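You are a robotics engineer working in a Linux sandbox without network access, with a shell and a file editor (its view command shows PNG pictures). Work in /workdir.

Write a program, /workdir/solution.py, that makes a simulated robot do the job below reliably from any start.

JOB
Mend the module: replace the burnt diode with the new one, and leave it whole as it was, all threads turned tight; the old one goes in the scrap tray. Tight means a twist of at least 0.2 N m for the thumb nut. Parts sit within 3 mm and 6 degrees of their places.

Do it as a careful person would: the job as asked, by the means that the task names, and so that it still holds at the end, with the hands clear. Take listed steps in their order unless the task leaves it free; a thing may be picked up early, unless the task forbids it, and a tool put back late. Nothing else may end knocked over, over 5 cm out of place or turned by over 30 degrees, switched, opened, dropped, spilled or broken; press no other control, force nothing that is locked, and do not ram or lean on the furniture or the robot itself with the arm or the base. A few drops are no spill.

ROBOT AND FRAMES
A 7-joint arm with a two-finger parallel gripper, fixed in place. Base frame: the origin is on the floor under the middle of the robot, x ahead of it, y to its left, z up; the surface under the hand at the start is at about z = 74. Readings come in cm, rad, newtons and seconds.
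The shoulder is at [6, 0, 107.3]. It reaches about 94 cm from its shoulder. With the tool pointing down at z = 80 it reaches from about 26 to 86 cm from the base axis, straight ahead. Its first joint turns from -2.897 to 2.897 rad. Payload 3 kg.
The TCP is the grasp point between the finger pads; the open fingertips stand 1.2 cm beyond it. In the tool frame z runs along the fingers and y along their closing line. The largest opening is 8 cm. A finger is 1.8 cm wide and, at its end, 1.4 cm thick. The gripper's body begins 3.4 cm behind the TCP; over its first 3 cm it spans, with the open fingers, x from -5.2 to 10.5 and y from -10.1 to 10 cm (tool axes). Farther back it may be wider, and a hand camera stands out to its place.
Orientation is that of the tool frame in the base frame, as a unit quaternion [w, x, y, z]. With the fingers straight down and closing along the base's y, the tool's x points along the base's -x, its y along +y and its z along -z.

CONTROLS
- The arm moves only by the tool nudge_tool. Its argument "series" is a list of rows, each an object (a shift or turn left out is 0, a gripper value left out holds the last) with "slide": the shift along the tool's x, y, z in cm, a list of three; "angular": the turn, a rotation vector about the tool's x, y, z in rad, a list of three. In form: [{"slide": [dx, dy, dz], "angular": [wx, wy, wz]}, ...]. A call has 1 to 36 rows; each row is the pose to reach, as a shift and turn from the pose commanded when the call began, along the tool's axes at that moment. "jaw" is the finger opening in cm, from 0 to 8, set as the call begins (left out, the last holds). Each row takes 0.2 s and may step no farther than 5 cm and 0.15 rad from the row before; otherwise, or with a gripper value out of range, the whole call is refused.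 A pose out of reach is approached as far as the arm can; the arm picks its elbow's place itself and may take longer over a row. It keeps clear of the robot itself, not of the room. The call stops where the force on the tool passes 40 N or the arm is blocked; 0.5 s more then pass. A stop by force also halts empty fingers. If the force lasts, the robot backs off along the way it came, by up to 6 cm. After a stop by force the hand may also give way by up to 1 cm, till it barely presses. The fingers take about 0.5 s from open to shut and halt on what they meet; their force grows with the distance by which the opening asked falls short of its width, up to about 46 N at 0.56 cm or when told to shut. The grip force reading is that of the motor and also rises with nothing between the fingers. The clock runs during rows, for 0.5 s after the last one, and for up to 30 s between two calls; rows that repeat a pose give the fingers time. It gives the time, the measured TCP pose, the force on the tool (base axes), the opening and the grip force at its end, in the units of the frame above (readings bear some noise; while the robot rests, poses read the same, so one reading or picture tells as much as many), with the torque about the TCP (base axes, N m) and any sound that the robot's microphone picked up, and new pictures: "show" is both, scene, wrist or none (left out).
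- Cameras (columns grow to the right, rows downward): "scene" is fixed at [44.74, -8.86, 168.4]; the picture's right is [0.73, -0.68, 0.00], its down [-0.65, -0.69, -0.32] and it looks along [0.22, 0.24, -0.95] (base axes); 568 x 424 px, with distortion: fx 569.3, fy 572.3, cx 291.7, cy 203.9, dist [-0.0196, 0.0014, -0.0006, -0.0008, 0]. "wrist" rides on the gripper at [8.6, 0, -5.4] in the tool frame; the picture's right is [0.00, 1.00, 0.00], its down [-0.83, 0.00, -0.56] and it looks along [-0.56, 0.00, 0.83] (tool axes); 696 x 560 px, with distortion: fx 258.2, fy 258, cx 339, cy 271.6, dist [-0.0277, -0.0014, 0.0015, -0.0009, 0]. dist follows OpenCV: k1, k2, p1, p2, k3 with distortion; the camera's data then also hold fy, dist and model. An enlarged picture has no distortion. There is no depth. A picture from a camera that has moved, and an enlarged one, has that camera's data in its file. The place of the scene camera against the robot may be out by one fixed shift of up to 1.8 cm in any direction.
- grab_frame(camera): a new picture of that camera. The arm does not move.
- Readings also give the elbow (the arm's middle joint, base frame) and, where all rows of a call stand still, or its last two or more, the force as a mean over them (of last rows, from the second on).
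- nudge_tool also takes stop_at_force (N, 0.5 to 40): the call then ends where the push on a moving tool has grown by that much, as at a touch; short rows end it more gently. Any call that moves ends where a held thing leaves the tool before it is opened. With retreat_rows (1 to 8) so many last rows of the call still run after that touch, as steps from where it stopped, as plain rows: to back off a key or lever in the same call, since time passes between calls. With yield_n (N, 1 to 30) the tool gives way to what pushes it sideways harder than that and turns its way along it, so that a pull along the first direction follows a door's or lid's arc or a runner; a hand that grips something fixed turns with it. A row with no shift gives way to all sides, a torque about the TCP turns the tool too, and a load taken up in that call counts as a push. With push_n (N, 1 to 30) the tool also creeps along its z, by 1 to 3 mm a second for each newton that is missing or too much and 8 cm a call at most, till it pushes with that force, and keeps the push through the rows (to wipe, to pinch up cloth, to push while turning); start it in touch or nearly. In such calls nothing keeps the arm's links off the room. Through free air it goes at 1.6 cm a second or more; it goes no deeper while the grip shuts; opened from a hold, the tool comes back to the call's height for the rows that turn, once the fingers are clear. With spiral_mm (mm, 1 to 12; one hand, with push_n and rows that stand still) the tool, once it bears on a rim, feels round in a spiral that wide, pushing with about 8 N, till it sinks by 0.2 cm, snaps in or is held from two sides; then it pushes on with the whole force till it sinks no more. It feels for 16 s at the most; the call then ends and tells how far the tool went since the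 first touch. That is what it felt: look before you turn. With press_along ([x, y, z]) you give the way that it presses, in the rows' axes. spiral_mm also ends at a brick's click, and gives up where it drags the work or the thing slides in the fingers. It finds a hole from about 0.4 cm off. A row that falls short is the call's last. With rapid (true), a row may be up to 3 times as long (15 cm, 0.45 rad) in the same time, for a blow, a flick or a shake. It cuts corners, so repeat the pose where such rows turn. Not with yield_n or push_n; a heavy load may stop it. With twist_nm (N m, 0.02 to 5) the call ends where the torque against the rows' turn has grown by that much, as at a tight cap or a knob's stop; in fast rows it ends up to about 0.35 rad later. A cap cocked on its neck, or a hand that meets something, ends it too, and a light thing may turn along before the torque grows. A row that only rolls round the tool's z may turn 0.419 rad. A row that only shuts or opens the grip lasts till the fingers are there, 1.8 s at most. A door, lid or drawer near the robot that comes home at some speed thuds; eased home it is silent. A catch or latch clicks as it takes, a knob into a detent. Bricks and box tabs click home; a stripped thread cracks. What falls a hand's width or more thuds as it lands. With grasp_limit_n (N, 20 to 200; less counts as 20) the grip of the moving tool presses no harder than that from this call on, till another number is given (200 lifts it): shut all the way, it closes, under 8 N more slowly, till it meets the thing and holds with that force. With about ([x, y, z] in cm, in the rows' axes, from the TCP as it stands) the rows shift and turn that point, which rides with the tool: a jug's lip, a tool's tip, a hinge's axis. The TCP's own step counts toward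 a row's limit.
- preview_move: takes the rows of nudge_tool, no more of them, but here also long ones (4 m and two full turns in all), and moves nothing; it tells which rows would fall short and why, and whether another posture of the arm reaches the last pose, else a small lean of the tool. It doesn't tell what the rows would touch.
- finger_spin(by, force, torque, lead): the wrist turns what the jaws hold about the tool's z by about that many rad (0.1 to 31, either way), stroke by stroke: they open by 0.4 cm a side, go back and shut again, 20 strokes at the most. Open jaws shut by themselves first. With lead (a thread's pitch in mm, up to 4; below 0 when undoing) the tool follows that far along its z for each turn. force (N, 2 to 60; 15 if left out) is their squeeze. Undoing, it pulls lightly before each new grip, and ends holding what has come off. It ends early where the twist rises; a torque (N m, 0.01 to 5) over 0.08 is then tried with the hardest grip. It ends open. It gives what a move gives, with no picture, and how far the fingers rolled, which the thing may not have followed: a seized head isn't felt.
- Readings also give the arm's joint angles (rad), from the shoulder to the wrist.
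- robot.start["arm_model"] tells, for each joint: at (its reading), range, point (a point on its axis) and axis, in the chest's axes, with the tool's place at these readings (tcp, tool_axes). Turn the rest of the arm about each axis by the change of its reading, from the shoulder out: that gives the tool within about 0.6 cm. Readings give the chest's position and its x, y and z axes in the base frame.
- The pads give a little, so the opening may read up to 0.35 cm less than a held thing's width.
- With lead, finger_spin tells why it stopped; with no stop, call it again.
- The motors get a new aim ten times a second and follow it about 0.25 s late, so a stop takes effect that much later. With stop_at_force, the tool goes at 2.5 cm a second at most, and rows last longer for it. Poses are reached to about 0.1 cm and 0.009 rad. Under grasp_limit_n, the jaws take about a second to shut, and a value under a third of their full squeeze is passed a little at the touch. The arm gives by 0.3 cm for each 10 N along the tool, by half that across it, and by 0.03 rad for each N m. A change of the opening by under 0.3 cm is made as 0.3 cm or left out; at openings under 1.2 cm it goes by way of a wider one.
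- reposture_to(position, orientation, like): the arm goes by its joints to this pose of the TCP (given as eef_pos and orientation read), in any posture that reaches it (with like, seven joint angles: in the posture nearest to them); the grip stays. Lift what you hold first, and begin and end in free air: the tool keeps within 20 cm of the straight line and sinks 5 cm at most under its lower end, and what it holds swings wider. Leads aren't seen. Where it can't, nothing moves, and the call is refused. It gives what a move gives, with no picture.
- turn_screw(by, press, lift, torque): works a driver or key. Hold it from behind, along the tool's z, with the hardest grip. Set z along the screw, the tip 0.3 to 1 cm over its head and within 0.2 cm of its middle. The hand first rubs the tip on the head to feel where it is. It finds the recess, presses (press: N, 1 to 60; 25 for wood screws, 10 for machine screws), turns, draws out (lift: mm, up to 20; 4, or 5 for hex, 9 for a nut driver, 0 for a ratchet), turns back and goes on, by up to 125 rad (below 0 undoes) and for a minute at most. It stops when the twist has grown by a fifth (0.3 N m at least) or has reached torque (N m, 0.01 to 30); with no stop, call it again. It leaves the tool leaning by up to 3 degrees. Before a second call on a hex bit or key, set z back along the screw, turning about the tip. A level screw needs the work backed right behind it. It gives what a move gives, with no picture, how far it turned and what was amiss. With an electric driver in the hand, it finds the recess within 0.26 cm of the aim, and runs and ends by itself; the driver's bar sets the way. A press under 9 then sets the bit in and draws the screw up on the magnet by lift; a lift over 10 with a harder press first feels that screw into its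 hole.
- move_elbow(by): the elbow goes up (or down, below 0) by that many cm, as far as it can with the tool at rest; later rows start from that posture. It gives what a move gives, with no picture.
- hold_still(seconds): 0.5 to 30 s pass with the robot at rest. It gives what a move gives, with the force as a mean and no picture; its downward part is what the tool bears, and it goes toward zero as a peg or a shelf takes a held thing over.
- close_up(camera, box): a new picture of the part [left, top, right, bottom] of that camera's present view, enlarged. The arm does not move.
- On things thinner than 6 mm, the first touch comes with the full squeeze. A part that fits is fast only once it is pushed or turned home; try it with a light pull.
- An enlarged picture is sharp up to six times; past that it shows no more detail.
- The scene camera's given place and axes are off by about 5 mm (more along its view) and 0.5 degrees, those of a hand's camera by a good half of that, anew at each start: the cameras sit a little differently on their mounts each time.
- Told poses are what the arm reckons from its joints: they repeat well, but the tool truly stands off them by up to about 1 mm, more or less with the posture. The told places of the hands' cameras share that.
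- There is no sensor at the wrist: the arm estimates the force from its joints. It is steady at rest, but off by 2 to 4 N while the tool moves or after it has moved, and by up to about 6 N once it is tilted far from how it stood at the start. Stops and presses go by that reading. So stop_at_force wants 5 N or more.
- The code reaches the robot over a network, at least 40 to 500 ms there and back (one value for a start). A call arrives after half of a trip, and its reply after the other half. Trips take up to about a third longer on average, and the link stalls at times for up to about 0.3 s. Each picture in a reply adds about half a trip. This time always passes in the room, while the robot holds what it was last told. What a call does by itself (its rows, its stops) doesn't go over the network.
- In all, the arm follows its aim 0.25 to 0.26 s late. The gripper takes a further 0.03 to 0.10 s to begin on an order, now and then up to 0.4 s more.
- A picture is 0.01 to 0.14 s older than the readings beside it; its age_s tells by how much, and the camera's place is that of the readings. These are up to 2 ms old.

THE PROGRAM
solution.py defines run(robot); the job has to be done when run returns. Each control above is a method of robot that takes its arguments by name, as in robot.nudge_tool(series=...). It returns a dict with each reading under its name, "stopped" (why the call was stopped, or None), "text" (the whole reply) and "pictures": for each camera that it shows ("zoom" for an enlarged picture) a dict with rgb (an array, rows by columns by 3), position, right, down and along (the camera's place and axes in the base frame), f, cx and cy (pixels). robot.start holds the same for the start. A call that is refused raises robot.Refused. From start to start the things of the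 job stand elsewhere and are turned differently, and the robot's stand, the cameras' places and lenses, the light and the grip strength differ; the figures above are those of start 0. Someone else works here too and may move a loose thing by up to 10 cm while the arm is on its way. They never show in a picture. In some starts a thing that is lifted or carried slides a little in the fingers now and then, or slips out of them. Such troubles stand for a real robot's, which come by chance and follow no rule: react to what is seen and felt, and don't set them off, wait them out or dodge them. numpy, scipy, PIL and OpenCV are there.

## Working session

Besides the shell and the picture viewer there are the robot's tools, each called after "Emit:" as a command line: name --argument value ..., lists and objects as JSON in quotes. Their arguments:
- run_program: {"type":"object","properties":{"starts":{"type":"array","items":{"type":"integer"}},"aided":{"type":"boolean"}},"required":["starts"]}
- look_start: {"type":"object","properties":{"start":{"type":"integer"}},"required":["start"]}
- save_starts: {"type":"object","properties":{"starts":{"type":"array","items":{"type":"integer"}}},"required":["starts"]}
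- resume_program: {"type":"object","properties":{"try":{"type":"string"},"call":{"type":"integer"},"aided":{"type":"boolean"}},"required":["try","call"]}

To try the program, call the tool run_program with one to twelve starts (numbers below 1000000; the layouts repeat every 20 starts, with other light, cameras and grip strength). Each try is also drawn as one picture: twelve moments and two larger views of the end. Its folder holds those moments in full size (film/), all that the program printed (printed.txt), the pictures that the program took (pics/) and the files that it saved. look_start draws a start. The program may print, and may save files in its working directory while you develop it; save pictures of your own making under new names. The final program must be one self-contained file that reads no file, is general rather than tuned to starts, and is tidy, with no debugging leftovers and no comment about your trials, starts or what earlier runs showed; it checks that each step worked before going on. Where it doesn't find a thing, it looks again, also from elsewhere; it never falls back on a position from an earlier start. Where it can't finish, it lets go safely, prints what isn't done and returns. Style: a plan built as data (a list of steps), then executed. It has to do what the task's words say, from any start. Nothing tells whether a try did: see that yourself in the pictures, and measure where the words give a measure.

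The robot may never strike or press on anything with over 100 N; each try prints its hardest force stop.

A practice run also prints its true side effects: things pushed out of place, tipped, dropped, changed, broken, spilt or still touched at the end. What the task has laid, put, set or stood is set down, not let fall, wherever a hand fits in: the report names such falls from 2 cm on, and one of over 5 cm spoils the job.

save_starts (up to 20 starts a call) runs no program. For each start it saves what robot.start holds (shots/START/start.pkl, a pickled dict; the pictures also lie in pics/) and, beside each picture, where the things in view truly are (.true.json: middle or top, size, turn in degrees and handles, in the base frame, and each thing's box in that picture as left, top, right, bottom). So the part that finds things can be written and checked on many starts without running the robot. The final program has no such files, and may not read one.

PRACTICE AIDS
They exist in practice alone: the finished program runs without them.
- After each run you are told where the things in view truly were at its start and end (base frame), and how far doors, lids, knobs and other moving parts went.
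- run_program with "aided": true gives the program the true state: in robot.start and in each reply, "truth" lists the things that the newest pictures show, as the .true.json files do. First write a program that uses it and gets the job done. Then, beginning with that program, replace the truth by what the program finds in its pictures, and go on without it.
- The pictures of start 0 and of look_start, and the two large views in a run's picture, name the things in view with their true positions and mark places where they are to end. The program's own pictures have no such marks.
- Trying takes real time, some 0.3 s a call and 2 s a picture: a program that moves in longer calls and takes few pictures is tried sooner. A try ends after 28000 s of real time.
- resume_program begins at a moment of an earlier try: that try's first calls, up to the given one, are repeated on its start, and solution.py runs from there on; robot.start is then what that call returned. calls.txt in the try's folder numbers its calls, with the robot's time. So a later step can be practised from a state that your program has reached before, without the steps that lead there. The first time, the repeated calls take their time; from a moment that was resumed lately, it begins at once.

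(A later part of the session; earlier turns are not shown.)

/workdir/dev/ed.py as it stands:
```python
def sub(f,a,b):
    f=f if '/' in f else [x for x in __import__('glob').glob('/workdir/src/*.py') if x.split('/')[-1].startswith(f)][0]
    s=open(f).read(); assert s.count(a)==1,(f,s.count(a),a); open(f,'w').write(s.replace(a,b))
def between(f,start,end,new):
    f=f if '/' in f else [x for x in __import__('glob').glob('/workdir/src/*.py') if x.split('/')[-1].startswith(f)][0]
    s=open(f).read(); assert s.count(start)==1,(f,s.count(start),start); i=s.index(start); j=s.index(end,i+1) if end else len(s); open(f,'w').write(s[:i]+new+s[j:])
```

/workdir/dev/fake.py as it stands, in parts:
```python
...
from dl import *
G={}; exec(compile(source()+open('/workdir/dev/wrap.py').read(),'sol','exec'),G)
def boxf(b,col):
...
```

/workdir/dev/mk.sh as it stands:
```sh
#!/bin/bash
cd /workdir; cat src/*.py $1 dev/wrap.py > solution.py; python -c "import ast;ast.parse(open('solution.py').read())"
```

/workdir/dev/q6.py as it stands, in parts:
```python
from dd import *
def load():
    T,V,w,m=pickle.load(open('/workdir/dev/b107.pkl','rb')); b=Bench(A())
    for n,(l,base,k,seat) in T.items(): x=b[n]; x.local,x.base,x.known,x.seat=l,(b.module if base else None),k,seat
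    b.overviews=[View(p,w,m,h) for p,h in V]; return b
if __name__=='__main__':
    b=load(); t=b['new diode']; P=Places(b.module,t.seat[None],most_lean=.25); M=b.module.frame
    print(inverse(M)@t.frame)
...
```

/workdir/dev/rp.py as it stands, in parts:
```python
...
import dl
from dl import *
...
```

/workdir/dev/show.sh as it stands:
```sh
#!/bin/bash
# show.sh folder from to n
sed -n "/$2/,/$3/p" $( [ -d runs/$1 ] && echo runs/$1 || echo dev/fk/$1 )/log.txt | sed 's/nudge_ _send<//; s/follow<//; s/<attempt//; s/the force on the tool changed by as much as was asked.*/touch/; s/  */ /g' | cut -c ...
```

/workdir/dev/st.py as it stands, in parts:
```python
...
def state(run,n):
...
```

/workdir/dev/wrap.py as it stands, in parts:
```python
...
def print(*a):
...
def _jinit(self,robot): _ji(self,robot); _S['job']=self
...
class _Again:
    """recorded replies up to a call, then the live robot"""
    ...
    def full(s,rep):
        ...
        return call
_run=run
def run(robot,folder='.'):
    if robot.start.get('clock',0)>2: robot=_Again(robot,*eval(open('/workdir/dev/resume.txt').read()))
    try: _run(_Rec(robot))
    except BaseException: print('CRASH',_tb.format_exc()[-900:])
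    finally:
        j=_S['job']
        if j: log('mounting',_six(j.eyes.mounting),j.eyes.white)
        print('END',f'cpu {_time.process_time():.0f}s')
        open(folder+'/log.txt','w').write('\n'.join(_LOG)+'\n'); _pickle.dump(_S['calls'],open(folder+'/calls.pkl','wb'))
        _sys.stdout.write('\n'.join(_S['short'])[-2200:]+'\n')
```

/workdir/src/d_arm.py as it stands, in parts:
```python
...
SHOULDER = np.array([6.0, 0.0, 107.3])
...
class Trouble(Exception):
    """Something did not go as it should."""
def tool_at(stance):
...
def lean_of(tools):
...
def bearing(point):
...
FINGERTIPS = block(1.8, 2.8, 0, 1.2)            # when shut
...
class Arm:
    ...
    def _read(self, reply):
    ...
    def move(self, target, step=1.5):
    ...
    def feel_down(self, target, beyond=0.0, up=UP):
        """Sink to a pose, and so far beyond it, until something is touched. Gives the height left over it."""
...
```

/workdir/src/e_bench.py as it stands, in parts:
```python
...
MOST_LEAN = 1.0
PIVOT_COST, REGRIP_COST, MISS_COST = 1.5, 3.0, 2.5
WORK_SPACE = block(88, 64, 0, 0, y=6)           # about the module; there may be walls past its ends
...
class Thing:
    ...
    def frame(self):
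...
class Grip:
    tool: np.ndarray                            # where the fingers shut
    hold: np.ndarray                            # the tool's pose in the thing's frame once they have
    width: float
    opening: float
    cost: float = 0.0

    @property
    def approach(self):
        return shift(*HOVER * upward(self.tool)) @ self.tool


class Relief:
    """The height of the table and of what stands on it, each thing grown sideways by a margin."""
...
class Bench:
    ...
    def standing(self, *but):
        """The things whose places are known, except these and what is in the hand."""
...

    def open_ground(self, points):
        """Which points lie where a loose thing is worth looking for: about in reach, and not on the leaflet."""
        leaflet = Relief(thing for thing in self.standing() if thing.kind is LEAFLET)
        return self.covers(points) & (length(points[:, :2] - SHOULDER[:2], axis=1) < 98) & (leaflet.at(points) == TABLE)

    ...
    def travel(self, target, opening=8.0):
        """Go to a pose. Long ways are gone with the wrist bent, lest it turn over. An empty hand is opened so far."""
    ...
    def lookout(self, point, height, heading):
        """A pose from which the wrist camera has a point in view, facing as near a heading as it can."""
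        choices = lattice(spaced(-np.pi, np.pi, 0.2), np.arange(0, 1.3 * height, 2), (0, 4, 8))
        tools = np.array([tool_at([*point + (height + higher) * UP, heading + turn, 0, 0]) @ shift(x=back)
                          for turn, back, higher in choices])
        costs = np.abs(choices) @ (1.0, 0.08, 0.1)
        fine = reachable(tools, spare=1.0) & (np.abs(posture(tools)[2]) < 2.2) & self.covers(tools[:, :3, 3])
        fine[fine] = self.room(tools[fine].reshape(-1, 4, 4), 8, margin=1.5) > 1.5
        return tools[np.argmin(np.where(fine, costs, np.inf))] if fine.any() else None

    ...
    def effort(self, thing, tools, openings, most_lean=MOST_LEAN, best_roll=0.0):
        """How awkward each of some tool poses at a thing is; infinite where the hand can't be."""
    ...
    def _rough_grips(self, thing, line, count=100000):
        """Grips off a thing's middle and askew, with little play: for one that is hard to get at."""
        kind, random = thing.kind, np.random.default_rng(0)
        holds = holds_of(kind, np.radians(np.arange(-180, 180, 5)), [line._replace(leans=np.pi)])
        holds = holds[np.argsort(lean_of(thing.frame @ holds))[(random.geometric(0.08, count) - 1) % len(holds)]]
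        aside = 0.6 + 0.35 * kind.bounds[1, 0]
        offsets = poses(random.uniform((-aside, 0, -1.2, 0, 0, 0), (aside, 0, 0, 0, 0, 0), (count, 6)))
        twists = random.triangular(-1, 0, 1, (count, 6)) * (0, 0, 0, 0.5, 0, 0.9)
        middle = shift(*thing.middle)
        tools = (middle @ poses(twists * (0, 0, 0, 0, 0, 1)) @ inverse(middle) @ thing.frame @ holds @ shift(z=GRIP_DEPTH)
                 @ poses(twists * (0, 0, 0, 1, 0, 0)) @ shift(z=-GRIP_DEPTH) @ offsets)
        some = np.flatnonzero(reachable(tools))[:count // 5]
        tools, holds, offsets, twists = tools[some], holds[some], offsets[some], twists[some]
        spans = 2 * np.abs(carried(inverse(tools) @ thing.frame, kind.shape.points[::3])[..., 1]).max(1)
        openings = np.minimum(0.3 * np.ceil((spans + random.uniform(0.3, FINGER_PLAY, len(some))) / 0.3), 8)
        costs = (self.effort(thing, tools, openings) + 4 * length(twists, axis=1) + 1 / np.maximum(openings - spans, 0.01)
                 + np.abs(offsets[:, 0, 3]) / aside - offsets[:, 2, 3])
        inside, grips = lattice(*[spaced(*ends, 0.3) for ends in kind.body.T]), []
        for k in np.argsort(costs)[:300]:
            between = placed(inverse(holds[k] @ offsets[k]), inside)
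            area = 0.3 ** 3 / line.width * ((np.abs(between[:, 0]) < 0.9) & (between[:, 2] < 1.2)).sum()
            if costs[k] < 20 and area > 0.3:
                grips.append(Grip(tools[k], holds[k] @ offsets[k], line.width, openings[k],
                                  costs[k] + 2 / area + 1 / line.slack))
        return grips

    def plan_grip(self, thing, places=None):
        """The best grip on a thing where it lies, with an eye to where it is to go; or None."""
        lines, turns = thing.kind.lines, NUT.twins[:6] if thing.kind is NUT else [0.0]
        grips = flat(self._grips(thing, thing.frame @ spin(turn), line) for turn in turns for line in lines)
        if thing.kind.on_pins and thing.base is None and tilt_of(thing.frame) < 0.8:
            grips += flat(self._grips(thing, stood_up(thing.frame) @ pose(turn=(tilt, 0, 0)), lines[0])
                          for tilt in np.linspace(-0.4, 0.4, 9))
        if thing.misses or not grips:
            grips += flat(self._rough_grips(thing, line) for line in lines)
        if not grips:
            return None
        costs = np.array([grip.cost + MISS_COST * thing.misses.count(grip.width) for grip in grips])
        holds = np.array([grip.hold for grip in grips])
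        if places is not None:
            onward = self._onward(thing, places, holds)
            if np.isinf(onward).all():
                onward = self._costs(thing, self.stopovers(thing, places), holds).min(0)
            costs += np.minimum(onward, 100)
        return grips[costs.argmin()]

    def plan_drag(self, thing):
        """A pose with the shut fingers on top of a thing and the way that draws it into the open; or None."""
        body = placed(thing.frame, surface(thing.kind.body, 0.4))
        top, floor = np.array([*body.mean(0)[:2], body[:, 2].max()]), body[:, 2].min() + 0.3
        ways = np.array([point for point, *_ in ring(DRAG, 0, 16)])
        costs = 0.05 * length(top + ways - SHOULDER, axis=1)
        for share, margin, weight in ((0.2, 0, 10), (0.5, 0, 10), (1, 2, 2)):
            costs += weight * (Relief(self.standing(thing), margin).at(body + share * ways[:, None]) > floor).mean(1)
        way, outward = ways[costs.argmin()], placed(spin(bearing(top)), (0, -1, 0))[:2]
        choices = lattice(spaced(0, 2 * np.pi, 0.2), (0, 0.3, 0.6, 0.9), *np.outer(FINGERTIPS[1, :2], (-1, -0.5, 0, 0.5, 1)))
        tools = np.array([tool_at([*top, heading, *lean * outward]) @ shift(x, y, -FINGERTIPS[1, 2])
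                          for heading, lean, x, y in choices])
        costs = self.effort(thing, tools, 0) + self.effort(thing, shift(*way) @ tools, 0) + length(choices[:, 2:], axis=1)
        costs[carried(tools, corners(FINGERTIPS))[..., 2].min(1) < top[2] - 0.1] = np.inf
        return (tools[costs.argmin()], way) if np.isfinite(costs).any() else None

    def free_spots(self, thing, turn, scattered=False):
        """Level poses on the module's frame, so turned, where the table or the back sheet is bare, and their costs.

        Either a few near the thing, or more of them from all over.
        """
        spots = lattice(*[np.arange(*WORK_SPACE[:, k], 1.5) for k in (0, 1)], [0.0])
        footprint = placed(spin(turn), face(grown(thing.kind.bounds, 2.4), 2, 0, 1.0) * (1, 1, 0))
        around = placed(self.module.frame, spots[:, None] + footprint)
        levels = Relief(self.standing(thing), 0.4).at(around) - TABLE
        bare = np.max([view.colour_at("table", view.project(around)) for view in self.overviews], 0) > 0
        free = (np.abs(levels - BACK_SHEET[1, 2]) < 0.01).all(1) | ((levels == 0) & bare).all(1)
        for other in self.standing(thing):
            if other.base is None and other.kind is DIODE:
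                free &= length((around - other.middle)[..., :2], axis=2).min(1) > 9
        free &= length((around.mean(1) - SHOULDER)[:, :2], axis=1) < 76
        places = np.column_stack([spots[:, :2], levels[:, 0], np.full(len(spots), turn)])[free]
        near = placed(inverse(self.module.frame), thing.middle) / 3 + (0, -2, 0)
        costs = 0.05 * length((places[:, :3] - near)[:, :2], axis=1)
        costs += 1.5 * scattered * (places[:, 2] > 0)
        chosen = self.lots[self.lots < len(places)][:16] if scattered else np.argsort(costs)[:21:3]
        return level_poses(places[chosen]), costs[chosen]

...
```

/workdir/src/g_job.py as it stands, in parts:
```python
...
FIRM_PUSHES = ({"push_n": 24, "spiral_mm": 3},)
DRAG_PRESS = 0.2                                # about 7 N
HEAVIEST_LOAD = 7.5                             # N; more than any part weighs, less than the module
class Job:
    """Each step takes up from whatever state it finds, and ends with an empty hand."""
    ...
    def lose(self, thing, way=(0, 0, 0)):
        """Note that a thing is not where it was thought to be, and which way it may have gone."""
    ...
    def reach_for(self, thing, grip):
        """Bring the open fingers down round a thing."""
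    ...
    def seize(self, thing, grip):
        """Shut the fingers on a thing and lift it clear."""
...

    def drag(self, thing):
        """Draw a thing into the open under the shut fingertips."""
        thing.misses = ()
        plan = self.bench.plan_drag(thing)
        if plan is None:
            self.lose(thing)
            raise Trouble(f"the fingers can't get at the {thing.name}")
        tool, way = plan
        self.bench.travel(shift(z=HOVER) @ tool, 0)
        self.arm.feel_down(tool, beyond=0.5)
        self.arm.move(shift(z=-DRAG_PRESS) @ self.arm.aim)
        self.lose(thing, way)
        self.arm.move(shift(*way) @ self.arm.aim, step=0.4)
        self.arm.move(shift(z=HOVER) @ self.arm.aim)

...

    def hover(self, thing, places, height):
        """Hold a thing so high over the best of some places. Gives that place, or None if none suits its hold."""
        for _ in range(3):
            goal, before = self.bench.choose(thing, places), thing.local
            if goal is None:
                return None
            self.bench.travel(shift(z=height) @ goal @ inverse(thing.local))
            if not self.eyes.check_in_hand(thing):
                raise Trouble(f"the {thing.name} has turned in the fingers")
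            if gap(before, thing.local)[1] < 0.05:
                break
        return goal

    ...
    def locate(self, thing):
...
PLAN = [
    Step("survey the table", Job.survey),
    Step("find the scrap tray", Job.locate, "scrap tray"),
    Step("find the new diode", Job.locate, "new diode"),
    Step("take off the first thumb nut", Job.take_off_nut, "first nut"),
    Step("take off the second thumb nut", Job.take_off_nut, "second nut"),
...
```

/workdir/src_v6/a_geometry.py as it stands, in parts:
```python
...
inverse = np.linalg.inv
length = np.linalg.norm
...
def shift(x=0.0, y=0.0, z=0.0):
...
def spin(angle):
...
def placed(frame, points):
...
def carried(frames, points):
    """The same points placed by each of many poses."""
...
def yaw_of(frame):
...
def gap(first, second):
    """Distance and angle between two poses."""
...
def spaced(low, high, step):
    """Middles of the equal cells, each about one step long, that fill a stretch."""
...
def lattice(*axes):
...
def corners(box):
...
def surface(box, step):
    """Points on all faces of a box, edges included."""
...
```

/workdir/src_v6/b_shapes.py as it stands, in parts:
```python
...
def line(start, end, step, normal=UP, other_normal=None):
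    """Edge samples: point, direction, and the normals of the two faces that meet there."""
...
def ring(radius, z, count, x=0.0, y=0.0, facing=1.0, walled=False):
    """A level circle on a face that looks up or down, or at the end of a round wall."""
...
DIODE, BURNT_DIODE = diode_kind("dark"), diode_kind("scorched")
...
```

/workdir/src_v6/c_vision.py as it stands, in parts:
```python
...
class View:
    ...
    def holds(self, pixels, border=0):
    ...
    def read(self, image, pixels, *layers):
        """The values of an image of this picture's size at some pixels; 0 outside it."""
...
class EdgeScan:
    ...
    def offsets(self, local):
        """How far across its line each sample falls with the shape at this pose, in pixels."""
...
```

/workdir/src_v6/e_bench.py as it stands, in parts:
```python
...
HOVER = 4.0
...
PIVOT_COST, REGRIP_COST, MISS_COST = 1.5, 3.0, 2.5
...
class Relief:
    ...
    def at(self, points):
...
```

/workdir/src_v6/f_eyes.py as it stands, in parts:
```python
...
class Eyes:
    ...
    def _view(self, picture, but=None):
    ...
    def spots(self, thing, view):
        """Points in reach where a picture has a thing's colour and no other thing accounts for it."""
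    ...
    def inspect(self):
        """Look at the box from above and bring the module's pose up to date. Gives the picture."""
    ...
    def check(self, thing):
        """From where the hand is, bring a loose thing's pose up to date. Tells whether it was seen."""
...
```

```bash
cd /workdir/dev; export OMP_NUM_THREADS=1 OPENBLAS_NUM_THREADS=1; PYTHONPATH=$PYTHONPATH:. python - <<'E'
from ed import *
between('e_','    def plan_drag(','    def free_spots(','''    def plan_drag(self, thing, grip):
        """Where a grip is poor or missing: a pose with the shut fingers on the thing, and a way into the open."""
        worth = np.inf if grip is None else grip.cost + MISS_COST * len(thing.misses) - DRAG_COST
        if worth < 0:
            return None
        body = placed(thing.frame, surface(thing.kind.body, 0.4))
        top, floor = np.array([*body.mean(0)[:2], body[:, 2].max()]), body[:, 2].min() + 0.3
        ways = np.array([point for point, *_ in ring(DRAG, 0, 16)])
        barred = sum(weight * (Relief(self.standing(thing), margin).at(body + share * ways[:, None]) > floor).mean(1)
                     for share, margin, weight in ((0.2, 0, 10), (0.5, 0, 10), (1, 2, 2)))
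        best = np.argmin(barred + 0.05 * length(top + ways - SHOULDER, axis=1))
        outward, tips = placed(spin(bearing(top)), (0, -1, 0))[:2], FINGERTIPS[1]
        choices = lattice(spaced(0, 2 * np.pi, 0.2), (0, 0.3, 0.6, 0.9), *np.linspace(-tips, tips, 5).T[:2])
        tools = np.array([tool_at([*top, heading, *lean * outward]) @ shift(x, y, -tips[2])
                          for heading, lean, x, y in choices])
        costs = (np.maximum(self.effort(thing, tools, 0), self.effort(thing, shift(*ways[best]) @ tools, 0))
                 + length(choices[:, 2:], axis=1) + barred[best])
        costs[carried(tools, corners(FINGERTIPS))[..., 2].min(1) < top[2] - 0.1] = np.inf
        return (tools[costs.argmin()], ways[best]) if costs.min() < worth else None

''')
sub('e_','PIVOT_COST, REGRIP_COST, MISS_COST = 1.5, 3.0, 2.5','PIVOT_COST, REGRIP_COST, MISS_COST, DRAG_COST = 1.5, 3.0, 2.5, 7.0')
between('g_','    def drag(','    def hover(','''    def drag(self, thing, tool, way):
        """Draw a thing along under the shut fingertips."""
        self.bench.travel(shift(z=HOVER) @ tool, 0)
        self.arm.feel_down(tool, beyond=0.5)
        self.arm.move(shift(z=-DRAG_PRESS) @ self.arm.aim)
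        self.lose(thing, way)
        thing.misses = ()
        self.arm.move(shift(*way) @ self.arm.aim, step=0.4)
        self.arm.move(shift(z=HOVER) @ self.arm.aim)

    def look_closely(self, thing, places):
        """Learn just how a thing lies, from where it will be gripped. Tells whether it lies about as it did."""
        if thing.base is self.module:
            self.eyes.inspect()
            return True
        before, grip = thing.frame, self.bench.plan_grip(thing, places)
        drag = self.bench.plan_drag(thing, grip)
        if drag:
            self.drag(thing, *drag)
        elif grip:
            self.bench.travel(grip.approach, min(grip.opening + 2, 8))
            self.eyes.check(thing)
        self.locate(thing)
        return not drag and gap(before, thing.frame)[0] < 0.5

    def pick(self, thing, places=None):
        self.locate(thing)
        if not any(self.look_closely(thing, places) for _ in range(5)):
            raise Trouble(f"the {thing.name} does not stay in one place")
        grip = self.bench.plan_grip(thing, places)
        if grip is None:
            self.lose(thing)
            raise Trouble(f"the fingers can't get at the {thing.name}")
        thing.misses += (grip.width,)
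        self.reach_for(thing, grip)
        self.seize(thing, grip)
        thing.misses = ()

''')
E
cat > z7.py <<'E'
from st import *
import time
for run,n,name in (('042_start127',143,'burnt diode'),('042_start141',313,'new diode'),('042_start143',322,'new diode')):
    job=state(run,n); b=job.bench; t=b[name]; M=inverse(b.module.frame)
    t0=time.time(); g=b.plan_grip(t); print(run,'grip',g and (g.cost,g.width,g.opening,(M@g.tool)[:3,3]),round(time.time()-t0,1))
    t0=time.time(); p=b.plan_drag(t,g); print('  thing',placed(M@t.frame,(0,0,1.8)),'drag',p and ((M@p[0])[:3,3],lean_of(p[0]),yaw_of(M@p[0]),M[:3,:3]@p[1]),round(time.time()-t0,1))
E
python z7.py; cat resume.txt; grep -n "" ../runs/042_start141/calls.txt | sed -n '300,316p' | cut -c1-100
```

```text
042_start127 grip (np.float64(9.109255583546375), 1.8, np.float64(3.0), array([-0.348,  2.055,  3.644])) 1.4
  thing [-0.384  1.397  2.363] drag None 0.2
042_start141 grip (np.float64(11.83573497006979), 1.8, np.float64(3.5999999999999996), array([-12.593,  -9.295,   2.768])) 2.0
  thing [-13.001  -9.76    1.2  ] drag (array([-13.136,  -9.331,   2.99 ]), np.float64(1.4901161193847656e-08), np.float64(-1.2673457677715345), array([2.019, 2.859, 0.   ])) 0.2
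042_start143 grip (np.float64(17.238270594355278), 2.7, np.float64(4.5), array([15.009,  7.92 ,  2.78 ])) 2.0
  thing [15.005  7.847  1.2  ] drag (array([14.555,  7.864,  2.99 ]), np.float64(0.0), np.float64(-0.03943071976966242), array([-1.985, -2.882,  0.   ])) 0.2
'028_start127',82
300:300 713.6 s nudge_tool
301:301 715.4 s nudge_tool
302:302 721.7 s nudge_tool
303:303 723.0 s nudge_tool
304:304 725.3 s nudge_tool
305:305 730.2 s nudge_tool
306:306 730.3 s close_up
307:307 733.9 s nudge_tool
308:308 734.1 s close_up
309:309 739.8 s nudge_tool
310:310 740.0 s close_up
311:311 743.5 s nudge_tool
312:312 743.7 s close_up
313:313 748.5 s nudge_tool
314:314 748.6 s close_up
315:315 752.3 s nudge_tool
316:316 754.6 s nudge_tool
```

```bash
cd /workdir/dev; export OMP_NUM_THREADS=1 OPENBLAS_NUM_THREADS=1; PYTHONPATH=$PYTHONPATH:. python - <<'E'
from ed import *
W='/workdir/dev/wrap.py'
sub(W,'''    if robot.start.get('clock',0)>2: robot=_Again(robot,*eval(open('/workdir/dev/resume.txt').read()))
''','''    if robot.start.get('clock',0)>2: robot=_resume(robot)
''')
sub(W,'''_run=run
''','''def _resume(live):
    """resume.txt: list of (run, n, first step, last step); picked by the clock"""
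    global PLAN
    for run,n,first,last in eval(open('/workdir/dev/resume.txt').read()):
        r=_Again(live,run,0)
        if length(np.subtract([c[2] for c in r.calls[:n+1] if 'eef_pos' in c[2]][-1]['eef_pos'],live.start.get('eef_pos',0)))<0.5: break
    else: raise SystemError('no such moment')
    s=_pickle.load(open(f'/workdir/dev/cache/{run}_{n}.pkl','rb')); PLAN=PLAN[first:last+1]
    def init(job,robot):
        _jinit(job,robot); job.eyes.white=s['white']; job.eyes.mounting=s['mounting']
        for name,kw,rep in r.calls:
            if 'orientation' in rep: job.arm._read(rep)
            for c,p in rep.get('pictures',{}).items():
                if p['no'] in s['over']: job.bench.overviews.append(job.eyes._view(r.full(rep)['pictures'][c]))
        job.arm._read(live.start); job.arm.aim=job.arm.frame
        for k,(local,base,known,seat) in s['things'].items():
            t=job.bench[k]; t.local,t.known,t.seat=local,known,seat; t.base={'arm':job.arm,'module':job.module,None:None}[base]
        job.arm.carrying=job.bench.held is not None
    Job.__init__=init
    return r
_run=run
''')
E
echo "[('042_start127',143,9,9),('042_start141',313,10,10),('042_start143',322,10,10)]" > resume.txt; grep -h "^\(143\|142\) " ../runs/042_start127/calls.txt; grep -h "^\(322\|321\) " ../runs/042_start143/calls.txt; ./mk.sh
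```

```text
142 324.1 s close_up
143 328.2 s nudge_tool
321 812.8 s close_up
322 817.5 s nudge_tool
```

Emit:
resume_program --try "042_start141" --call 313 --aided true

```text
start 141: the program ran to its end; ended at 1015 s after 98 calls; force stops 0; side effects: none; picture: runs/043_start141/film.png
truly, at the start (base frame, cm): upturned module middle [33.3, 59.3, 77.1], turned -43.0 degrees; diode box lid middle [33.3, 59.3, 77.8], turned -43.0 degrees; diode middle [0.9, 63.3, 75.3], turned -71.0 degrees; thumb nut middle [29.7, 62.7, 80.1], turned -43.0 degrees; thumb nut middle [36.9, 55.8, 80.1], turned -43.0 degrees; scrap tray top [50.2, 40.0, 74.4], turned -45.0 degrees; scrap tray middle [50.2, 40.0, 75.4], turned -45.0 degrees
truly, at the end (base frame, cm): upturned module middle [33.5, 59.1, 77.1], turned -43.0 degrees; heat sink middle [33.4, 35.7, 74.6], turned -43.0 degrees; diode box lid middle [20.4, 46.1, 75.6], turned -43.0 degrees; diode middle [31.5, 61.0, 76.5], turned -43.0 degrees; diode middle [33.5, 59.2, 76.5], turned -43.0 degrees; diode middle [35.4, 57.3, 76.5], turned -43.0 degrees; thumb nut middle [36.2, 47.6, 75.3], turned -20.0 degrees; thumb nut middle [41.3, 50.9, 75.3], turned 129.0 degrees; burnt diode middle [51.9, 41.5, 75.0], turned -45.0 degrees; scrap tray top [50.4, 40.2, 74.4], turned -45.0 degrees; scrap tray middle [50.4, 40.2, 75.4], turned -45.0 degrees; diode holder middle [16.3, 76.8, 74.8], turned -45.0 degrees; leaflet middle [47.6, 80.4, 87.3], turned -41.0 degrees
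1011s plug in the new diode: The module is mended.
1015s plug in the new diode: END cpu 58s
```

```bash
cd /workdir; grep "trouble\|drag\|put new diode \(note\|seize\|leave\|pivot\|lose\)" runs/043_start141/log.txt | sed 's/nudge_ _send<//;s/  */ /g' | cut -c1-175 | head -32
```

```text
[ 765.0 #6] put new diode lose<drag<look_closely [21.2 63.44 75.2 89.8 -7.07 -7.07] err [ 3.58 0.6 -0. ] yaw -1.0 tilt 90
[ 786.1 #16] put new diode note<_identify<find [ 19.35 63.42 75.16 90.93 -11.27 -11.71] err [ 0.11 0.01 -0.07] yaw -1.6 tilt 90
[ 822.7 #23] put new diode seize<pick<bring hand [ 19.19 63.5 75.16 90.96 -10.01 -5.06] err [ 0.07 0.07 -0.07] yaw 1.4 tilt 91
[ 838.0 #28] put new diode leave<set_down<bring [ 5.13 66.84 76.7 -167.19 66.7 0. ] err [-0.07 -0.16 -0.35] yaw -2.5 tilt 161
[ 861.8 #39] put new diode note<_identify<find [ 4.92 67.01 76.67 -172.6 50.26 1.95] err [ 0.1 -0.07 0.02] yaw -0.5 tilt 180
[ 893.0 #48] put new diode seize<pick<bring hand [ 4.83 67.02 76.67 -172.69 50.33 1.7 ] err [ 0. -0.07 0.02] yaw -0.5 tilt 180
[ 913.5 #54] put new diode leave<set_down<bring [ 15.45 69.74 74.9 12.95 -89.32 12.95] err [ 0.06 0.05 -0.4 ] yaw -16.3 tilt 112
[ 935.8 #64] put new diode note<_identify<find [ 15.71 69.79 74.9 13.69 -89.24 13.69] err [ 0.12 -0.02 0. ] yaw -109.2 tilt 90
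[ 954.0 #72] put new diode seize<pick<bring hand [ 15.78 69.77 74.9 12.83 -89.36 13.03] err [0.19 0.09 0. ] yaw -176.1 tilt 90
[ 969.5 #78] put new diode pivot<bring<seat [ 6.14 67.96 74. -0. -0. -133.55] err [ 0.04 0.06 -0.05] yaw 0.5 tilt 0
[ 974.7 #81] put new diode seize<pivot<bring hand [ 6.12 67.98 74. -0.15 0.44 -133.33] err [ 0.03 0.07 -0.05] yaw -0.3 tilt 1
```

Emit:
resume_program --try "042_start143" --call 322 --aided true

```text
start 143: the program ran to its end; ended at 2928 s after 842 calls; force stops 14, the hardest at 48 N; side effects: jb diode m on the floor; picture: runs/044_start143/film.png
truly, at the start (base frame, cm): upturned module middle [38.8, 43.2, 77.1], turned -45.0 degrees; diode box lid middle [38.8, 43.2, 77.8], turned -45.0 degrees; diode middle [29.7, 72.5, 75.3], turned 159.0 degrees; thumb nut middle [35.2, 46.7, 80.1], turned -45.0 degrees; thumb nut middle [42.3, 39.6, 80.1], turned -45.0 degrees; scrap tray top [60.8, 29.4, 74.4], turned -45.0 degrees; diode holder middle [26.9, 66.2, 74.8], turned -45.0 degrees
truly, at the end (base frame, cm): upturned module middle [38.5, 43.3, 77.1], turned -44.0 degrees; heat sink middle [49.9, 21.1, 74.6], turned -134.0 degrees; diode box lid middle [17.6, 56.8, 75.6], turned -135.0 degrees; diode middle [36.6, 45.1, 76.5], turned -44.0 degrees; diode middle [103.0, -44.0, 0.6], turned 128.0 degrees; diode middle [40.5, 41.4, 76.5], turned -44.0 degrees; thumb nut middle [27.4, 45.1, 75.3], turned -16.0 degrees; thumb nut middle [36.0, 36.8, 75.3], turned -27.0 degrees; burnt diode middle [61.2, 30.2, 75.0], turned -43.0 degrees; scrap tray top [60.6, 29.7, 74.4], turned -45.0 degrees; scrap tray middle [60.6, 29.7, 75.4], turned -45.0 degrees
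1522s plug in the new diode:   trouble: the new diode is not to be seen
1715s plug in the new diode:   trouble: the arm was held up on its way
1919s plug in the new diode:   trouble: the arm was held up on its way
2069s plug in the new diode:   trouble: the arm was held up on its way
2204s plug in the new diode:   trouble: the arm was held up on its way
2207s plug in the new diode:   trouble: the arm was held up
2210s plug in the new diode:   trouble: the arm was held up
2213s plug in the new diode:   trouble: the arm was held up
2215s plug in the new diode:   trouble: the arm was held up
2383s plug in the new diode:   trouble: the arm was held up on its way
2569s plug in the new diode:   trouble: the arm was held up on its way
2762s plug in the new diode:   trouble: the arm was held up on its way
2922s plug in the new diode:   trouble: the arm was held up on its way
2925s plug in the new diode: Not done: plug in the new diode
2928s plug in the new diode:   trouble: the arm was held up on its way
2928s plug in the new diode: END cpu 540s
```

Emit:
resume_program --try "042_start127" --call 143 --aided true

```text
start 127: the program ran to its end; ended at 426 s after 38 calls; force stops 0; side effects: none; picture: runs/045_start127/film.png
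truly, at the start (base frame, cm): upturned module middle [61.2, 19.4, 77.1], turned -92.0 degrees; diode box lid middle [61.2, 19.4, 77.8], turned -92.0 degrees; diode middle [78.2, 51.6, 75.3], turned -159.0 degrees; thumb nut middle [61.3, 24.4, 80.1], turned -92.0 degrees; thumb nut middle [61.0, 14.4, 80.1], turned -92.0 degrees; scrap tray top [63.8, -7.2, 74.4], turned -90.0 degrees; scrap tray middle [63.8, -7.2, 75.4], turned -90.0 degrees
truly, at the end (base frame, cm): upturned module middle [60.9, 19.4, 77.1], turned -92.0 degrees; heat sink middle [44.0, 20.6, 74.6], turned -92.0 degrees; diode box lid middle [49.0, -6.7, 75.6], turned 178.0 degrees; diode middle [61.0, 22.1, 76.5], turned -92.0 degrees; diode middle [78.2, 51.6, 75.3], turned -159.0 degrees; diode middle [60.8, 16.7, 76.5], turned -92.0 degrees; thumb nut middle [54.9, 30.7, 75.3], turned 13.0 degrees; thumb nut middle [58.6, 8.0, 75.3], turned -13.0 degrees; burnt diode middle [63.7, -7.6, 75.0], turned 89.0 degrees; scrap tray top [63.9, -7.2, 74.4], turned -90.0 degrees; scrap tray middle [63.9, -7.2, 75.4], turned -90.0 degrees
420s put the burnt diode in the s: The module is mended.
426s put the burnt diode in the s: END cpu 27s
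```

```bash
cd /workdir; grep "trouble\|drag\|put new diode \(note\|seize\|leave\|pivot\|lose\)" runs/044_start143/log.txt | sed 's/nudge_ _send<//;s/  */ /g' | cut -c1-175 | head -16; echo; dev/show.sh 044_start143 "#1\]" "#9\]" 12 220
```

```text
[ 833.5 #6] put new diode lose<drag<look_closely [ 52.74 38.99 75.2 -42.97 -99.79 99.79] err [-3.34 -0.73 -0. ] yaw -1.6 tilt 90
[ 856.6 #16] put new diode note<_identify<find [ 54.67 39.53 75.2 -43.79 -99.05 99.05] err [ 0.08 0.02 -0. ] yaw -0.7 tilt 90
[ 876.5 #22] put new diode seize<pick<bring hand [ 54.63 39.49 75.2 -43.28 -99.37 99.37] err [ 0.04 -0.03 0. ] yaw -0.2 tilt 88
[ 895.6 #28] put new diode leave<set_down<bring [ 54.92 15.56 74.6 -85.1 34.56 -34.56] err [ 0.06 -0.07 0. ] yaw -0.2 tilt 89
[ 928.9 #39] put new diode seize<pick<bring hand [ 54.9 15.58 74.6 -85.3 33.62 -33.74] err [ 0.12 -0.13 0. ] yaw 0.9 tilt 90
[ 946.9 #44] put new diode leave<set_down<bring [ 50.69 41.31 77.3 -70. 165.83 -0. ] err [ 0.09 -0.19 -0.15] yaw -0.2 tilt 160
[ 968.4 #54] put new diode note<_identify<find [ 50.97 41.09 77.3 -69.91 165.87 -0. ] err [ 0.07 -0.01 0.05] yaw -0.3 tilt 180
[ 998.9 #62] put new diode seize<pick<bring hand [ 50.96 41.11 77.3 -69.66 165.91 0.14] err [ 0.16 -0.08 -0.05] yaw -0.4 tilt 180
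[1017.5 #67] put new diode leave<set_down<bring [ 53.68 15.71 74.9 79.6 61.98 -79.6 ] err [-0.05 0. -0.4 ] yaw 5.9 tilt 110
[1040.1 #77] put new diode note<_identify<find [ 53.77 15.83 74.9 79.47 62.08 -79.47] err [0.05 0.02 0. ] yaw -93.7 tilt 90
[1056.8 #83] put new diode lose<drag<look_closely [ 50.34 15.15 74.9 79.47 62.08 -79.47] err [-3.49 -0.66 0. ] yaw 4.3 tilt 90
[1080.3 #93] put new diode note<_identify<find [ 50.52 15.2 74.9 79.22 62.27 -79.22] err [ 0. -0.01 0. ] yaw -152.9 tilt 90
[1091.2 #97] put new diode lose<drag<look_closely [ 47.61 13.26 74.9 79.22 62.27 -79.22] err [-2.91 -1.96 0. ] yaw 20.1 tilt 90
[1114.6 #107] put new diode note<_identify<find [ 47.66 13.32 74.9 79.44 62.1 -79.44] err [0.04 0.01 0. ] yaw -48.6 tilt 90
[1125.4 #111] put new diode lose<drag<look_closely [ 44.23 12.64 74.9 79.44 62.1 -79.44] err [-3.4 -0.67 0. ] yaw -33.6 tilt 90
[1522.3 #270] >>>> trouble: the new diode is not to be seen

[ 818.7 #1] _cross 2 {'jaw': 8.0} [38.69 43.26 86.07] F [-3.4, -1.2, 1.6] w 8.0 0.1 q7 -1.159
[ 818.7 #2] fit inspect<bring<seat pic [2] share 0.83 change [-0.01 -0.01 0. 0. 0. -0.02] 0.1s
[ 818.7 #2] put module inspect<bring<seat [ 38.63 43.27 74. 0. 0. -44.21] err [ 0.13 -0.03 0.05] yaw -0.2 tilt 0
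[ 827.5 #3] _cross 9 {'jaw': 0} [54.56 38.82 80.9 ] F [-0.6, -0.5, 0.4] w 0.0 32.3 q7 -1.351
[ 828.6 #4] move 2 {} [54.57 38.81 80.92] F [-0.4, -0.4, 0.4] w 0.0 31.7 q7 -1.351
[ 832.4 #5] feel 16 {'stop_at_force': 6.0} [54.56 38.86 77.01] F [-2.3, -0.5, 2.4] w 0.0 31.8 q7 -1.325 stopped in row 15: touch
[ 833.5 #6] move 2 {} [54.57 38.86 77.01] F [-3.5, -1.6, 6.7] w 0.0 31.5 q7 -1.323 MISS [0.02 0.09 0.2 ]
[ 833.5 #6] put new diode lose<drag<look_closely [ 52.74 38.99 75.2 -42.97 -99.79 99.79] err [-3.34 -0.73 -0. ] yaw -1.6 tilt 90
[ 836.5 #7] move 12 {} [51.15 38.15 77.01] F [-1.9, 0.3, 7.5] w 0.0 31.8 q7 -1.271 MISS [0.03 0.07 0.2 ]
[ 838.4 #8] move 6 {} [51.13 38.1 80.8 ] F [-3.4, -1.1, 1.4] w 0.0 31.8 q7 -1.307
[ 843.0 #9] _cross 19 {'jaw': 8.0} [51.33 37.7 86.57] F [-0.8, -0.3, 0.5] w 8.0 0.0 q7 0.656
```

```bash
cd /workdir; dev/show.sh 044_start143 "#80\]" "#86\]" 8 200; dev/show.sh 044_start143 "#108\]" "#122\]" 20 200; grep -n "held up" -B3 runs/044_start143/log.txt | sed 's/nudge_ _send<//;s/  */ /g' | cut -c1-230 | head -12
```

```text
[1051.1 #80] _cross 15 {'jaw': 0} [53.34 14.05 80.99] F [-1.4, 0.0, 2.6] w 0.0 31.4 q7 -0.606
[1052.2 #81] move 2 {} [53.34 14.06 80.99] F [-1.4, 0.2, 2.4] w 0.0 32.0 q7 -0.606
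[1055.7 #82] feel 16 {'stop_at_force': 6.0} [53.35 14.09 77.03] F [-2.6, -1.0, 3.6] w 0.0 31.8 q7 -0.548 stopped in row 14: touch
[1056.8 #83] move 2 {} [53.37 14.1 77.02] F [-3.6, -1.3, 8.2] w 0.0 31.7 q7 -0.546 MISS [0.03 0.02 0.19]
[1056.8 #83] put new diode lose<drag<look_closely [ 50.34 15.15 74.9 79.47 62.08 -79.47] err [-3.49 -0.66 0. ] yaw 4.3 tilt 90
[1059.9 #84] move 12 {} [50. 13.47 77.03] F [-1.5, 0.1, 7.2] w 0.0 32.0 q7 -0.522 MISS [0.1 0.07 0.2 ]
[1061.8 #85] move 6 {} [49.9 13.45 80.85] F [-0.2, -0.7, 0.8] w 0.0 31.5 q7 -0.595
[1065.3 #86] _cross 14 {'jaw': 8.0} [49.87 13.25 86.54] F [-0.3, 0.7, 2.4] w 8.0 0.1 q7 0.632
[1119.7 #108] _cross 6 {'jaw': 0} [47.22 11.56 80.96] F [-1.5, -1.3, 3.8] w 0.0 32.0 q7 -0.698
[1120.8 #109] move 2 {} [47.22 11.56 80.97] F [-1.4, -1.5, 3.6] w 0.0 31.8 q7 -0.698
[1124.3 #110] feel 16 {'stop_at_force': 6.0} [47.25 11.58 77.02] F [-3.5, -0.1, 4.0] w 0.0 31.9 q7 -0.628 stopped in row 14: touch
[1125.4 #111] move 2 {} [47.27 11.59 77.02] F [-4.4, -0.7, 8.5] w 0.0 31.5 q7 -0.628 MISS [0.04 0.02 0.2 ]
[1125.4 #111] put new diode lose<drag<look_closely [ 44.23 12.64 74.9 79.44 62.1 -79.44] err [-3.4 -0.67 0. ] yaw -33.6 tilt 90
[1128.5 #112] move 12 {} [43.92 10.88 77.1 ] F [-2.0, -1.0, 7.7] w 0.0 31.7 q7 -0.602 MISS [ 0.13 -0.01 0.28]
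[1130.4 #113] move 6 {} [43.83 10.9 80.84] F [-2.2, -0.5, 2.4] w 0.0 32.6 q7 -0.691 heard: thud
[1133.9 #114] _cross 14 {'jaw': 8.0} [43.78 10.68 86.49] F [-1.6, -0.2, 2.2] w 8.0 0.0 q7 0.59
[1137.8 #116] _cross 14 {'jaw': 8.0} [43.76 10.67 86.53] F [-1.2, -1.8, 2.4] w 8.0 0.2 q7 -0.915
[1145.2 #118] _cross 15 {'jaw': 8.0} [47.35 6.18 84.18] F [-0.9, -0.9, 2.7] w 8.0 0.0 q7 0.599
[1149.0 #120] _cross 14 {'jaw': 8.0} [47.36 6.18 84.19] F [-2.0, -1.8, 2.6] w 8.0 0.0 q7 -0.867
[1149.0 #121] fit _fit_seated<_identify<find pic [34, 35] share 0.00 change [ 0. 0. 0. 0. 0. -0.] 0.0s
[1149.0 #121] fit _identify<find<locate pic [34, 35] share 0.33 change [ 0.19 0.04 -0.11 -6.43 -9.29 -12.96] 0.1s
[1149.0 #121] fit _identify<find<locate pic [34, 35] share 0.22 change [-0. -0.07 0.22 6.48 0.36 -1.17] 0.1s
[1149.0 #121] fit _identify<find<locate pic [34, 35] share 0.27 change [-0.09 -0.12 0.23 8.85 10.78 7.81] 0.1s
[1149.0 #121] fit _identify<find<locate pic [34, 35] share 0.21 change [ 0.24 0.12 0.01 6.72 -14.14 -1.52] 0.1s
[1154.7 #122] _cross 10 {'jaw': 8.0} [43.88 7.98 84.18] F [-2.5, -1.8, 2.3] w 8.0 0.1 q7 -1.756
515-[1709.5 #342] follow<_cross 15 {'jaw': 8.0} [54.07 1.39 83.9 ] F [-1.3, -1.0, 3.6] w 8.0 0.1 q7 0.569
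516-[1712.0 #344] follow<_cross 14 {'jaw': 8.0} [53.86 1.52 83.83] F [-2.5, -3.8, 3.2] w 8.0 0.0 q7 -0.021 stopped in row 8: the force on the tool passed its limit at 40 N (the readings are from after the stop); the c MISS [-0.27 
517-[1714.7 #345] follow<retrace 10 {} [54.1 1.42 83.85] F [-2.9, -0.6, 2.0] w 8.0 0.1 q7 0.571
518:[1714.7 #345] >>>> trouble: the arm was held up on its way
--
637-[1914.8 #425] follow<_cross 16 {'jaw': 8.0} [56.06 -0.46 83.81] F [-0.5, 0.0, 2.8] w 8.0 0.0 q7 0.71
638-[1916.7 #427] follow<_cross 14 {'jaw': 8.0} [55.49 -0.35 83.66] F [-3.9, -1.3, 3.7] w 8.0 0.2 q7 0.543 stopped in row 5: the force on the tool passed its limit at 40 N (the readings are from after the stop); the c MISS [-0.55 
639-[1918.6 #428] follow<retrace 6 {} [56.17 -0.41 83.88] F [-3.0, -2.7, 1.7] w 8.0 0.0 q7 0.695
640:[1918.6 #428] >>>> trouble: the arm was held up on its way
--
734-[2064.7 #488] follow<_cross 15 {'jaw': 8.0} [53.21 -1.16 84.17] F [-2.3, -0.3, 2.7] w 8.0 0.0 q7 0.55
735-[2067.2 #490] follow<_cross 14 {'jaw': 8.0} [52.21 -1.05 83.92] F [-6.3, -0.8, 1.1] w 8.0 0.1 q7 0.033 stopped in row 8: the force on the tool passed its limit at 40 N (the readings are from after the stop); the c MISS [-1. 0.
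```

```bash
cd /workdir; python -c "
import cv2
im=cv2.imread('runs/044_start143/film.png'); print(im.shape); h=im.shape[0]; im=im[int(h*0.58):]; cv2.imwrite('dev/t.png',cv2.resize(im,None,fx=0.8,fy=0.8,interpolation=cv2.INTER_AREA))"
```

```text
(1000, 1280, 3)
```

View /workdir/dev/t.png

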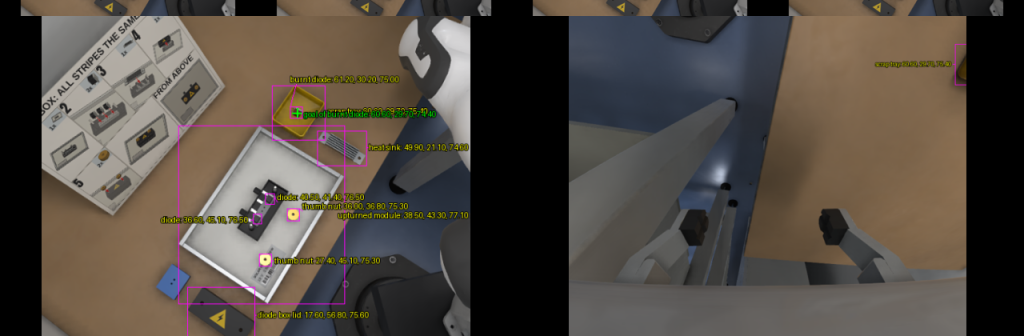

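```bash
cd /workdir/dev; export OMP_NUM_THREADS=1 OPENBLAS_NUM_THREADS=1; PYTHONPATH=$PYTHONPATH:. python - <<'E'
from ed import *
between('e_','    def plan_drag(','    def free_spots(','''    def plan_drag(self, thing, grip):
        """Where a grip is poor or missing: a pose with the shut fingers on the thing, and a way into the open."""
        sizes, upright = np.ptp(thing.kind.bounds, axis=0), np.abs(thing.frame[2, :3]).argmax()
        tipping = 8 * max(sizes[upright] / np.delete(sizes, upright).min() - 0.8, 0)
        worth = np.inf if grip is None else grip.doubt + MISS_COST * len(thing.misses) - DRAG_COST - tipping
        if worth < 0:
            return None
        body = placed(thing.frame, surface(thing.kind.body, 0.4))
        top, floor = np.array([*body.mean(0)[:2], body[:, 2].max()]), body[:, 2].min() + 0.3
        ways = np.array([point for point, *_ in ring(DRAG, 0, 16)])
        barred = sum(weight * (Relief(self.standing(thing), margin).at(body + share * ways[:, None]) > floor).mean(1)
                     for share, margin, weight in ((0.2, 0, 10), (0.5, 0, 10), (1, 2, 2)))
        best = np.argmin(barred + 0.05 * length(top + ways - SHOULDER, axis=1) + 0.2 * self.trespass(top + ways))
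        outward, tips = placed(spin(bearing(top)), (0, -1, 0))[:2], FINGERTIPS[1]
        choices = lattice(spaced(0, 2 * np.pi, 0.2), (0, 0.3, 0.6, 0.9), *np.linspace(-tips, tips, 5).T[:2])
        tools = np.array([tool_at([*top, heading, *lean * outward]) @ shift(x, y, -tips[2])
                          for heading, lean, x, y in choices])
        costs = (np.maximum(self.effort(thing, tools, 0), self.effort(thing, shift(*ways[best]) @ tools, 0))
                 + length(choices[:, 2:], axis=1) + barred[best])
        costs[carried(tools, corners(FINGERTIPS))[..., 2].min(1) < top[2] - 0.1] = np.inf
        return (tools[costs.argmin()], ways[best]) if costs.min() < worth else None

''')
sub('e_','MISS_COST, DRAG_COST = 1.5, 3.0, 2.5, 7.0','MISS_COST, DRAG_COST = 1.5, 3.0, 2.5, 6.0')
sub('e_','''    cost: float = 0.0

    @property
    def approach''','''    effort: float = 0.0
    doubt: float = 0.0                          # how much speaks against its holding

    @property
    def approach''')
sub('e_','''        costs = (self.effort(thing, tools, openings) + 4 * length(twists, axis=1) + 1 / np.maximum(openings - spans, 0.01)
                 + np.abs(offsets[:, 0, 3]) / aside - offsets[:, 2, 3])
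''','''        efforts = self.effort(thing, tools, openings)
        doubts = (4 * length(twists, axis=1) + 1 / np.maximum(openings - spans, 0.01)
                  + np.abs(offsets[:, 0, 3]) / aside - offsets[:, 2, 3])
''')
sub('e_','np.argsort(costs)[:300]:','np.argsort(efforts + doubts)[:300]:')
sub('e_','''            if costs[k] < 20 and area > 0.3:
                grips.append(Grip(tools[k], holds[k] @ offsets[k], line.width, openings[k],
                                  costs[k] + 2 / area + 1 / line.slack))
''','''            if efforts[k] + doubts[k] < 20 and area > 0.3:
                grips.append(Grip(tools[k], holds[k] @ offsets[k], line.width, openings[k],
                                  efforts[k], doubts[k] + 2 / area + 1 / line.slack))
''')
sub('e_','grip.cost + MISS_COST * thing.misses.count','grip.effort + grip.doubt + MISS_COST * thing.misses.count')
sub('e_','''    def open_ground(self''','''    def trespass(self, points):
        """How far points lie towards the table's ends and near corners, where a turning hand may meet furniture."""
        x, y, _ = placed(inverse(self.module.frame), points).T
        return np.maximum(np.maximum(np.abs(x) - 35, np.minimum(np.abs(x) - 15, -16 - y)), 0)

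    def open_ground(self''')
sub('e_','''        costs = np.abs(choices) @ (1.0, 0.08, 0.1)
''','''        costs = np.abs(choices) @ (1.0, 0.08, 0.1) + 0.4 * self.trespass(tools[:, :3, 3])
''')
sub('e_','''        for other in self.standing(thing):
            if other.base is None and other.kind is DIODE:''','''        if scattered:
            free &= (self.trespass(around.mean(1)) == 0) & (spots[:, 1] > -17)
        for other in self.standing(thing):
            if other.base is None and other.kind is DIODE:''')
sub('g_','DRAG_PRESS = 0.2                                # about 7 N','DRAG_PRESS = 0.12                               # about 3 N')
E
sed -i 's/g.cost/g.effort,g.doubt/' z7.py; python z7.py; cat q3.py; grep -n "\.cost" *.py | head
```

```text
042_start127 grip (np.float64(0.957891252873709), np.float64(8.151364330672665), 1.8, np.float64(3.0), array([-0.348,  2.055,  3.644])) 1.6
  thing [-0.384  1.397  2.363] drag None 0.2
042_start141 grip (np.float64(1.4815451011442826), np.float64(10.354189868925507), 1.8, np.float64(3.5999999999999996), array([-12.593,  -9.295,   2.768])) 2.3
  thing [-13.001  -9.76    1.2  ] drag (array([-13.136,  -9.331,   2.99 ]), np.float64(1.4901161193847656e-08), np.float64(-1.2673457677715345), array([2.019, 2.859, 0.   ])) 0.2
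042_start143 grip (np.float64(2.285197760326161), np.float64(14.953072834029118), 2.7, np.float64(4.5), array([15.009,  7.92 ,  2.78 ])) 2.4
  thing [15.005  7.847  1.2  ] drag (array([14.555,  7.864,  2.99 ]), np.float64(0.0), np.float64(-0.03943071976966242), array([-1.985, -2.882,  0.   ])) 0.2
from q6 import *
b=load(); t=b['new diode']; P=Places(b.module,t.seat[None],most_lean=.25); M=b.module.frame
rng=np.random.default_rng(int(sys.argv[1]))
for rest in DIODE.rests[1:3]*2+DIODE.rests[3:]:
    while 1:
        x,y=rng.uniform(-30,15),rng.uniform(-16,12); t.base=None; R=Relief(b.standing(t),1.5); z=R.at(placed(M,(x,y,0)))-74
        if z<.7 and length((placed(M,(x,y,0))-SHOULDER)[:2])<84: break
    t.put(M@shift(x,y,z)@spin(rng.uniform(0,6.3))@DIODE.resting(rest)); out=[]; t0=time.time()
    for i in range(7):
        try: g=b.plan_grip(t,P)
        except Trouble: out.append('NOGRIP'); break
        b.arm.frame=g.tool; t.put(t.frame,b.arm)
        out.append(f"[w{g.width} {np.degrees(lean_of(g.hold)):.0f}]")
        if b.choose(t,P) is not None: out.append('SEAT'); break
        if may_pivot(t.kind,inverse(t.local)):
            hold=min(holds_of(DIODE,[0.0],[DIODE.lines[0]]),key=lambda hold: gap(hold,inverse(t.local))[1])
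            out.append('PIVOT' if b.choose(t,b.footings(t,hold)) is not None else 'NOFOOT'); break
        goal=b.choose(t,b.stopovers(t,P))
        if goal is None: out.append('NONE'); break
        t.put(b.settled(t,[goal])[0]); out.append(str(np.round(goal[2,:3],1)).replace(' ','')+str(np.round((inverse(M)@goal)[:2,3])))
    print(np.round(rest,1),(round(x),round(y)),*out,f'{time.time()-t0:.0f}s')
p2.py:50:        places.costs = self._costs(diode, places, hold[None])[:, 0]
p2.py:54:        places.costs = self._costs(diode, places, hold[None])[:, 0]
p4.py:26:s=b.stopovers(d,places); print(np.unique((s.costs-parking.costs).round(0)))
q2.py:8:for u in np.unique(up,axis=0): print(u,S.costs[(up==u).all(1)].min())
q6.py:10:    for u in np.unique(up,axis=0): print(u,np.sort(S.costs[(up==u).all(1)])[[0,3,10]])
q6.py:13:    for g,c in zip(grips,C.T): print(g.width,round(np.degrees(lean_of(g.hold))),round(g.cost,1),round(c.min(),1),up[c.argmin()],g.hold[:3,3])
s4.py:14:            try: g=b.plan_grip(t); s+=f' grip w{g.width} o{g.opening:.1f} lean {lean_of(g.tool):.2f} y{g.tool[2,1]:.2f} c{g.cost:.1f}'
z5.py:8:    print(' places',len(T),'upright ok',np.isfinite(P.costs).sum(),'reach',(reachable(T)&reachable(shift(z=4)@T)).sum())
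z5.py:9:    r=Relief(b.standing(t),0.25).room(T,hand_points(t.kind.opening(H))); print(' room max',r.max(),(r>0.08).sum(),'both',((r>0.08)&reachable(T)&reachable(shift(z=4)@T)&np.isfinite(P.costs)).sum())
```

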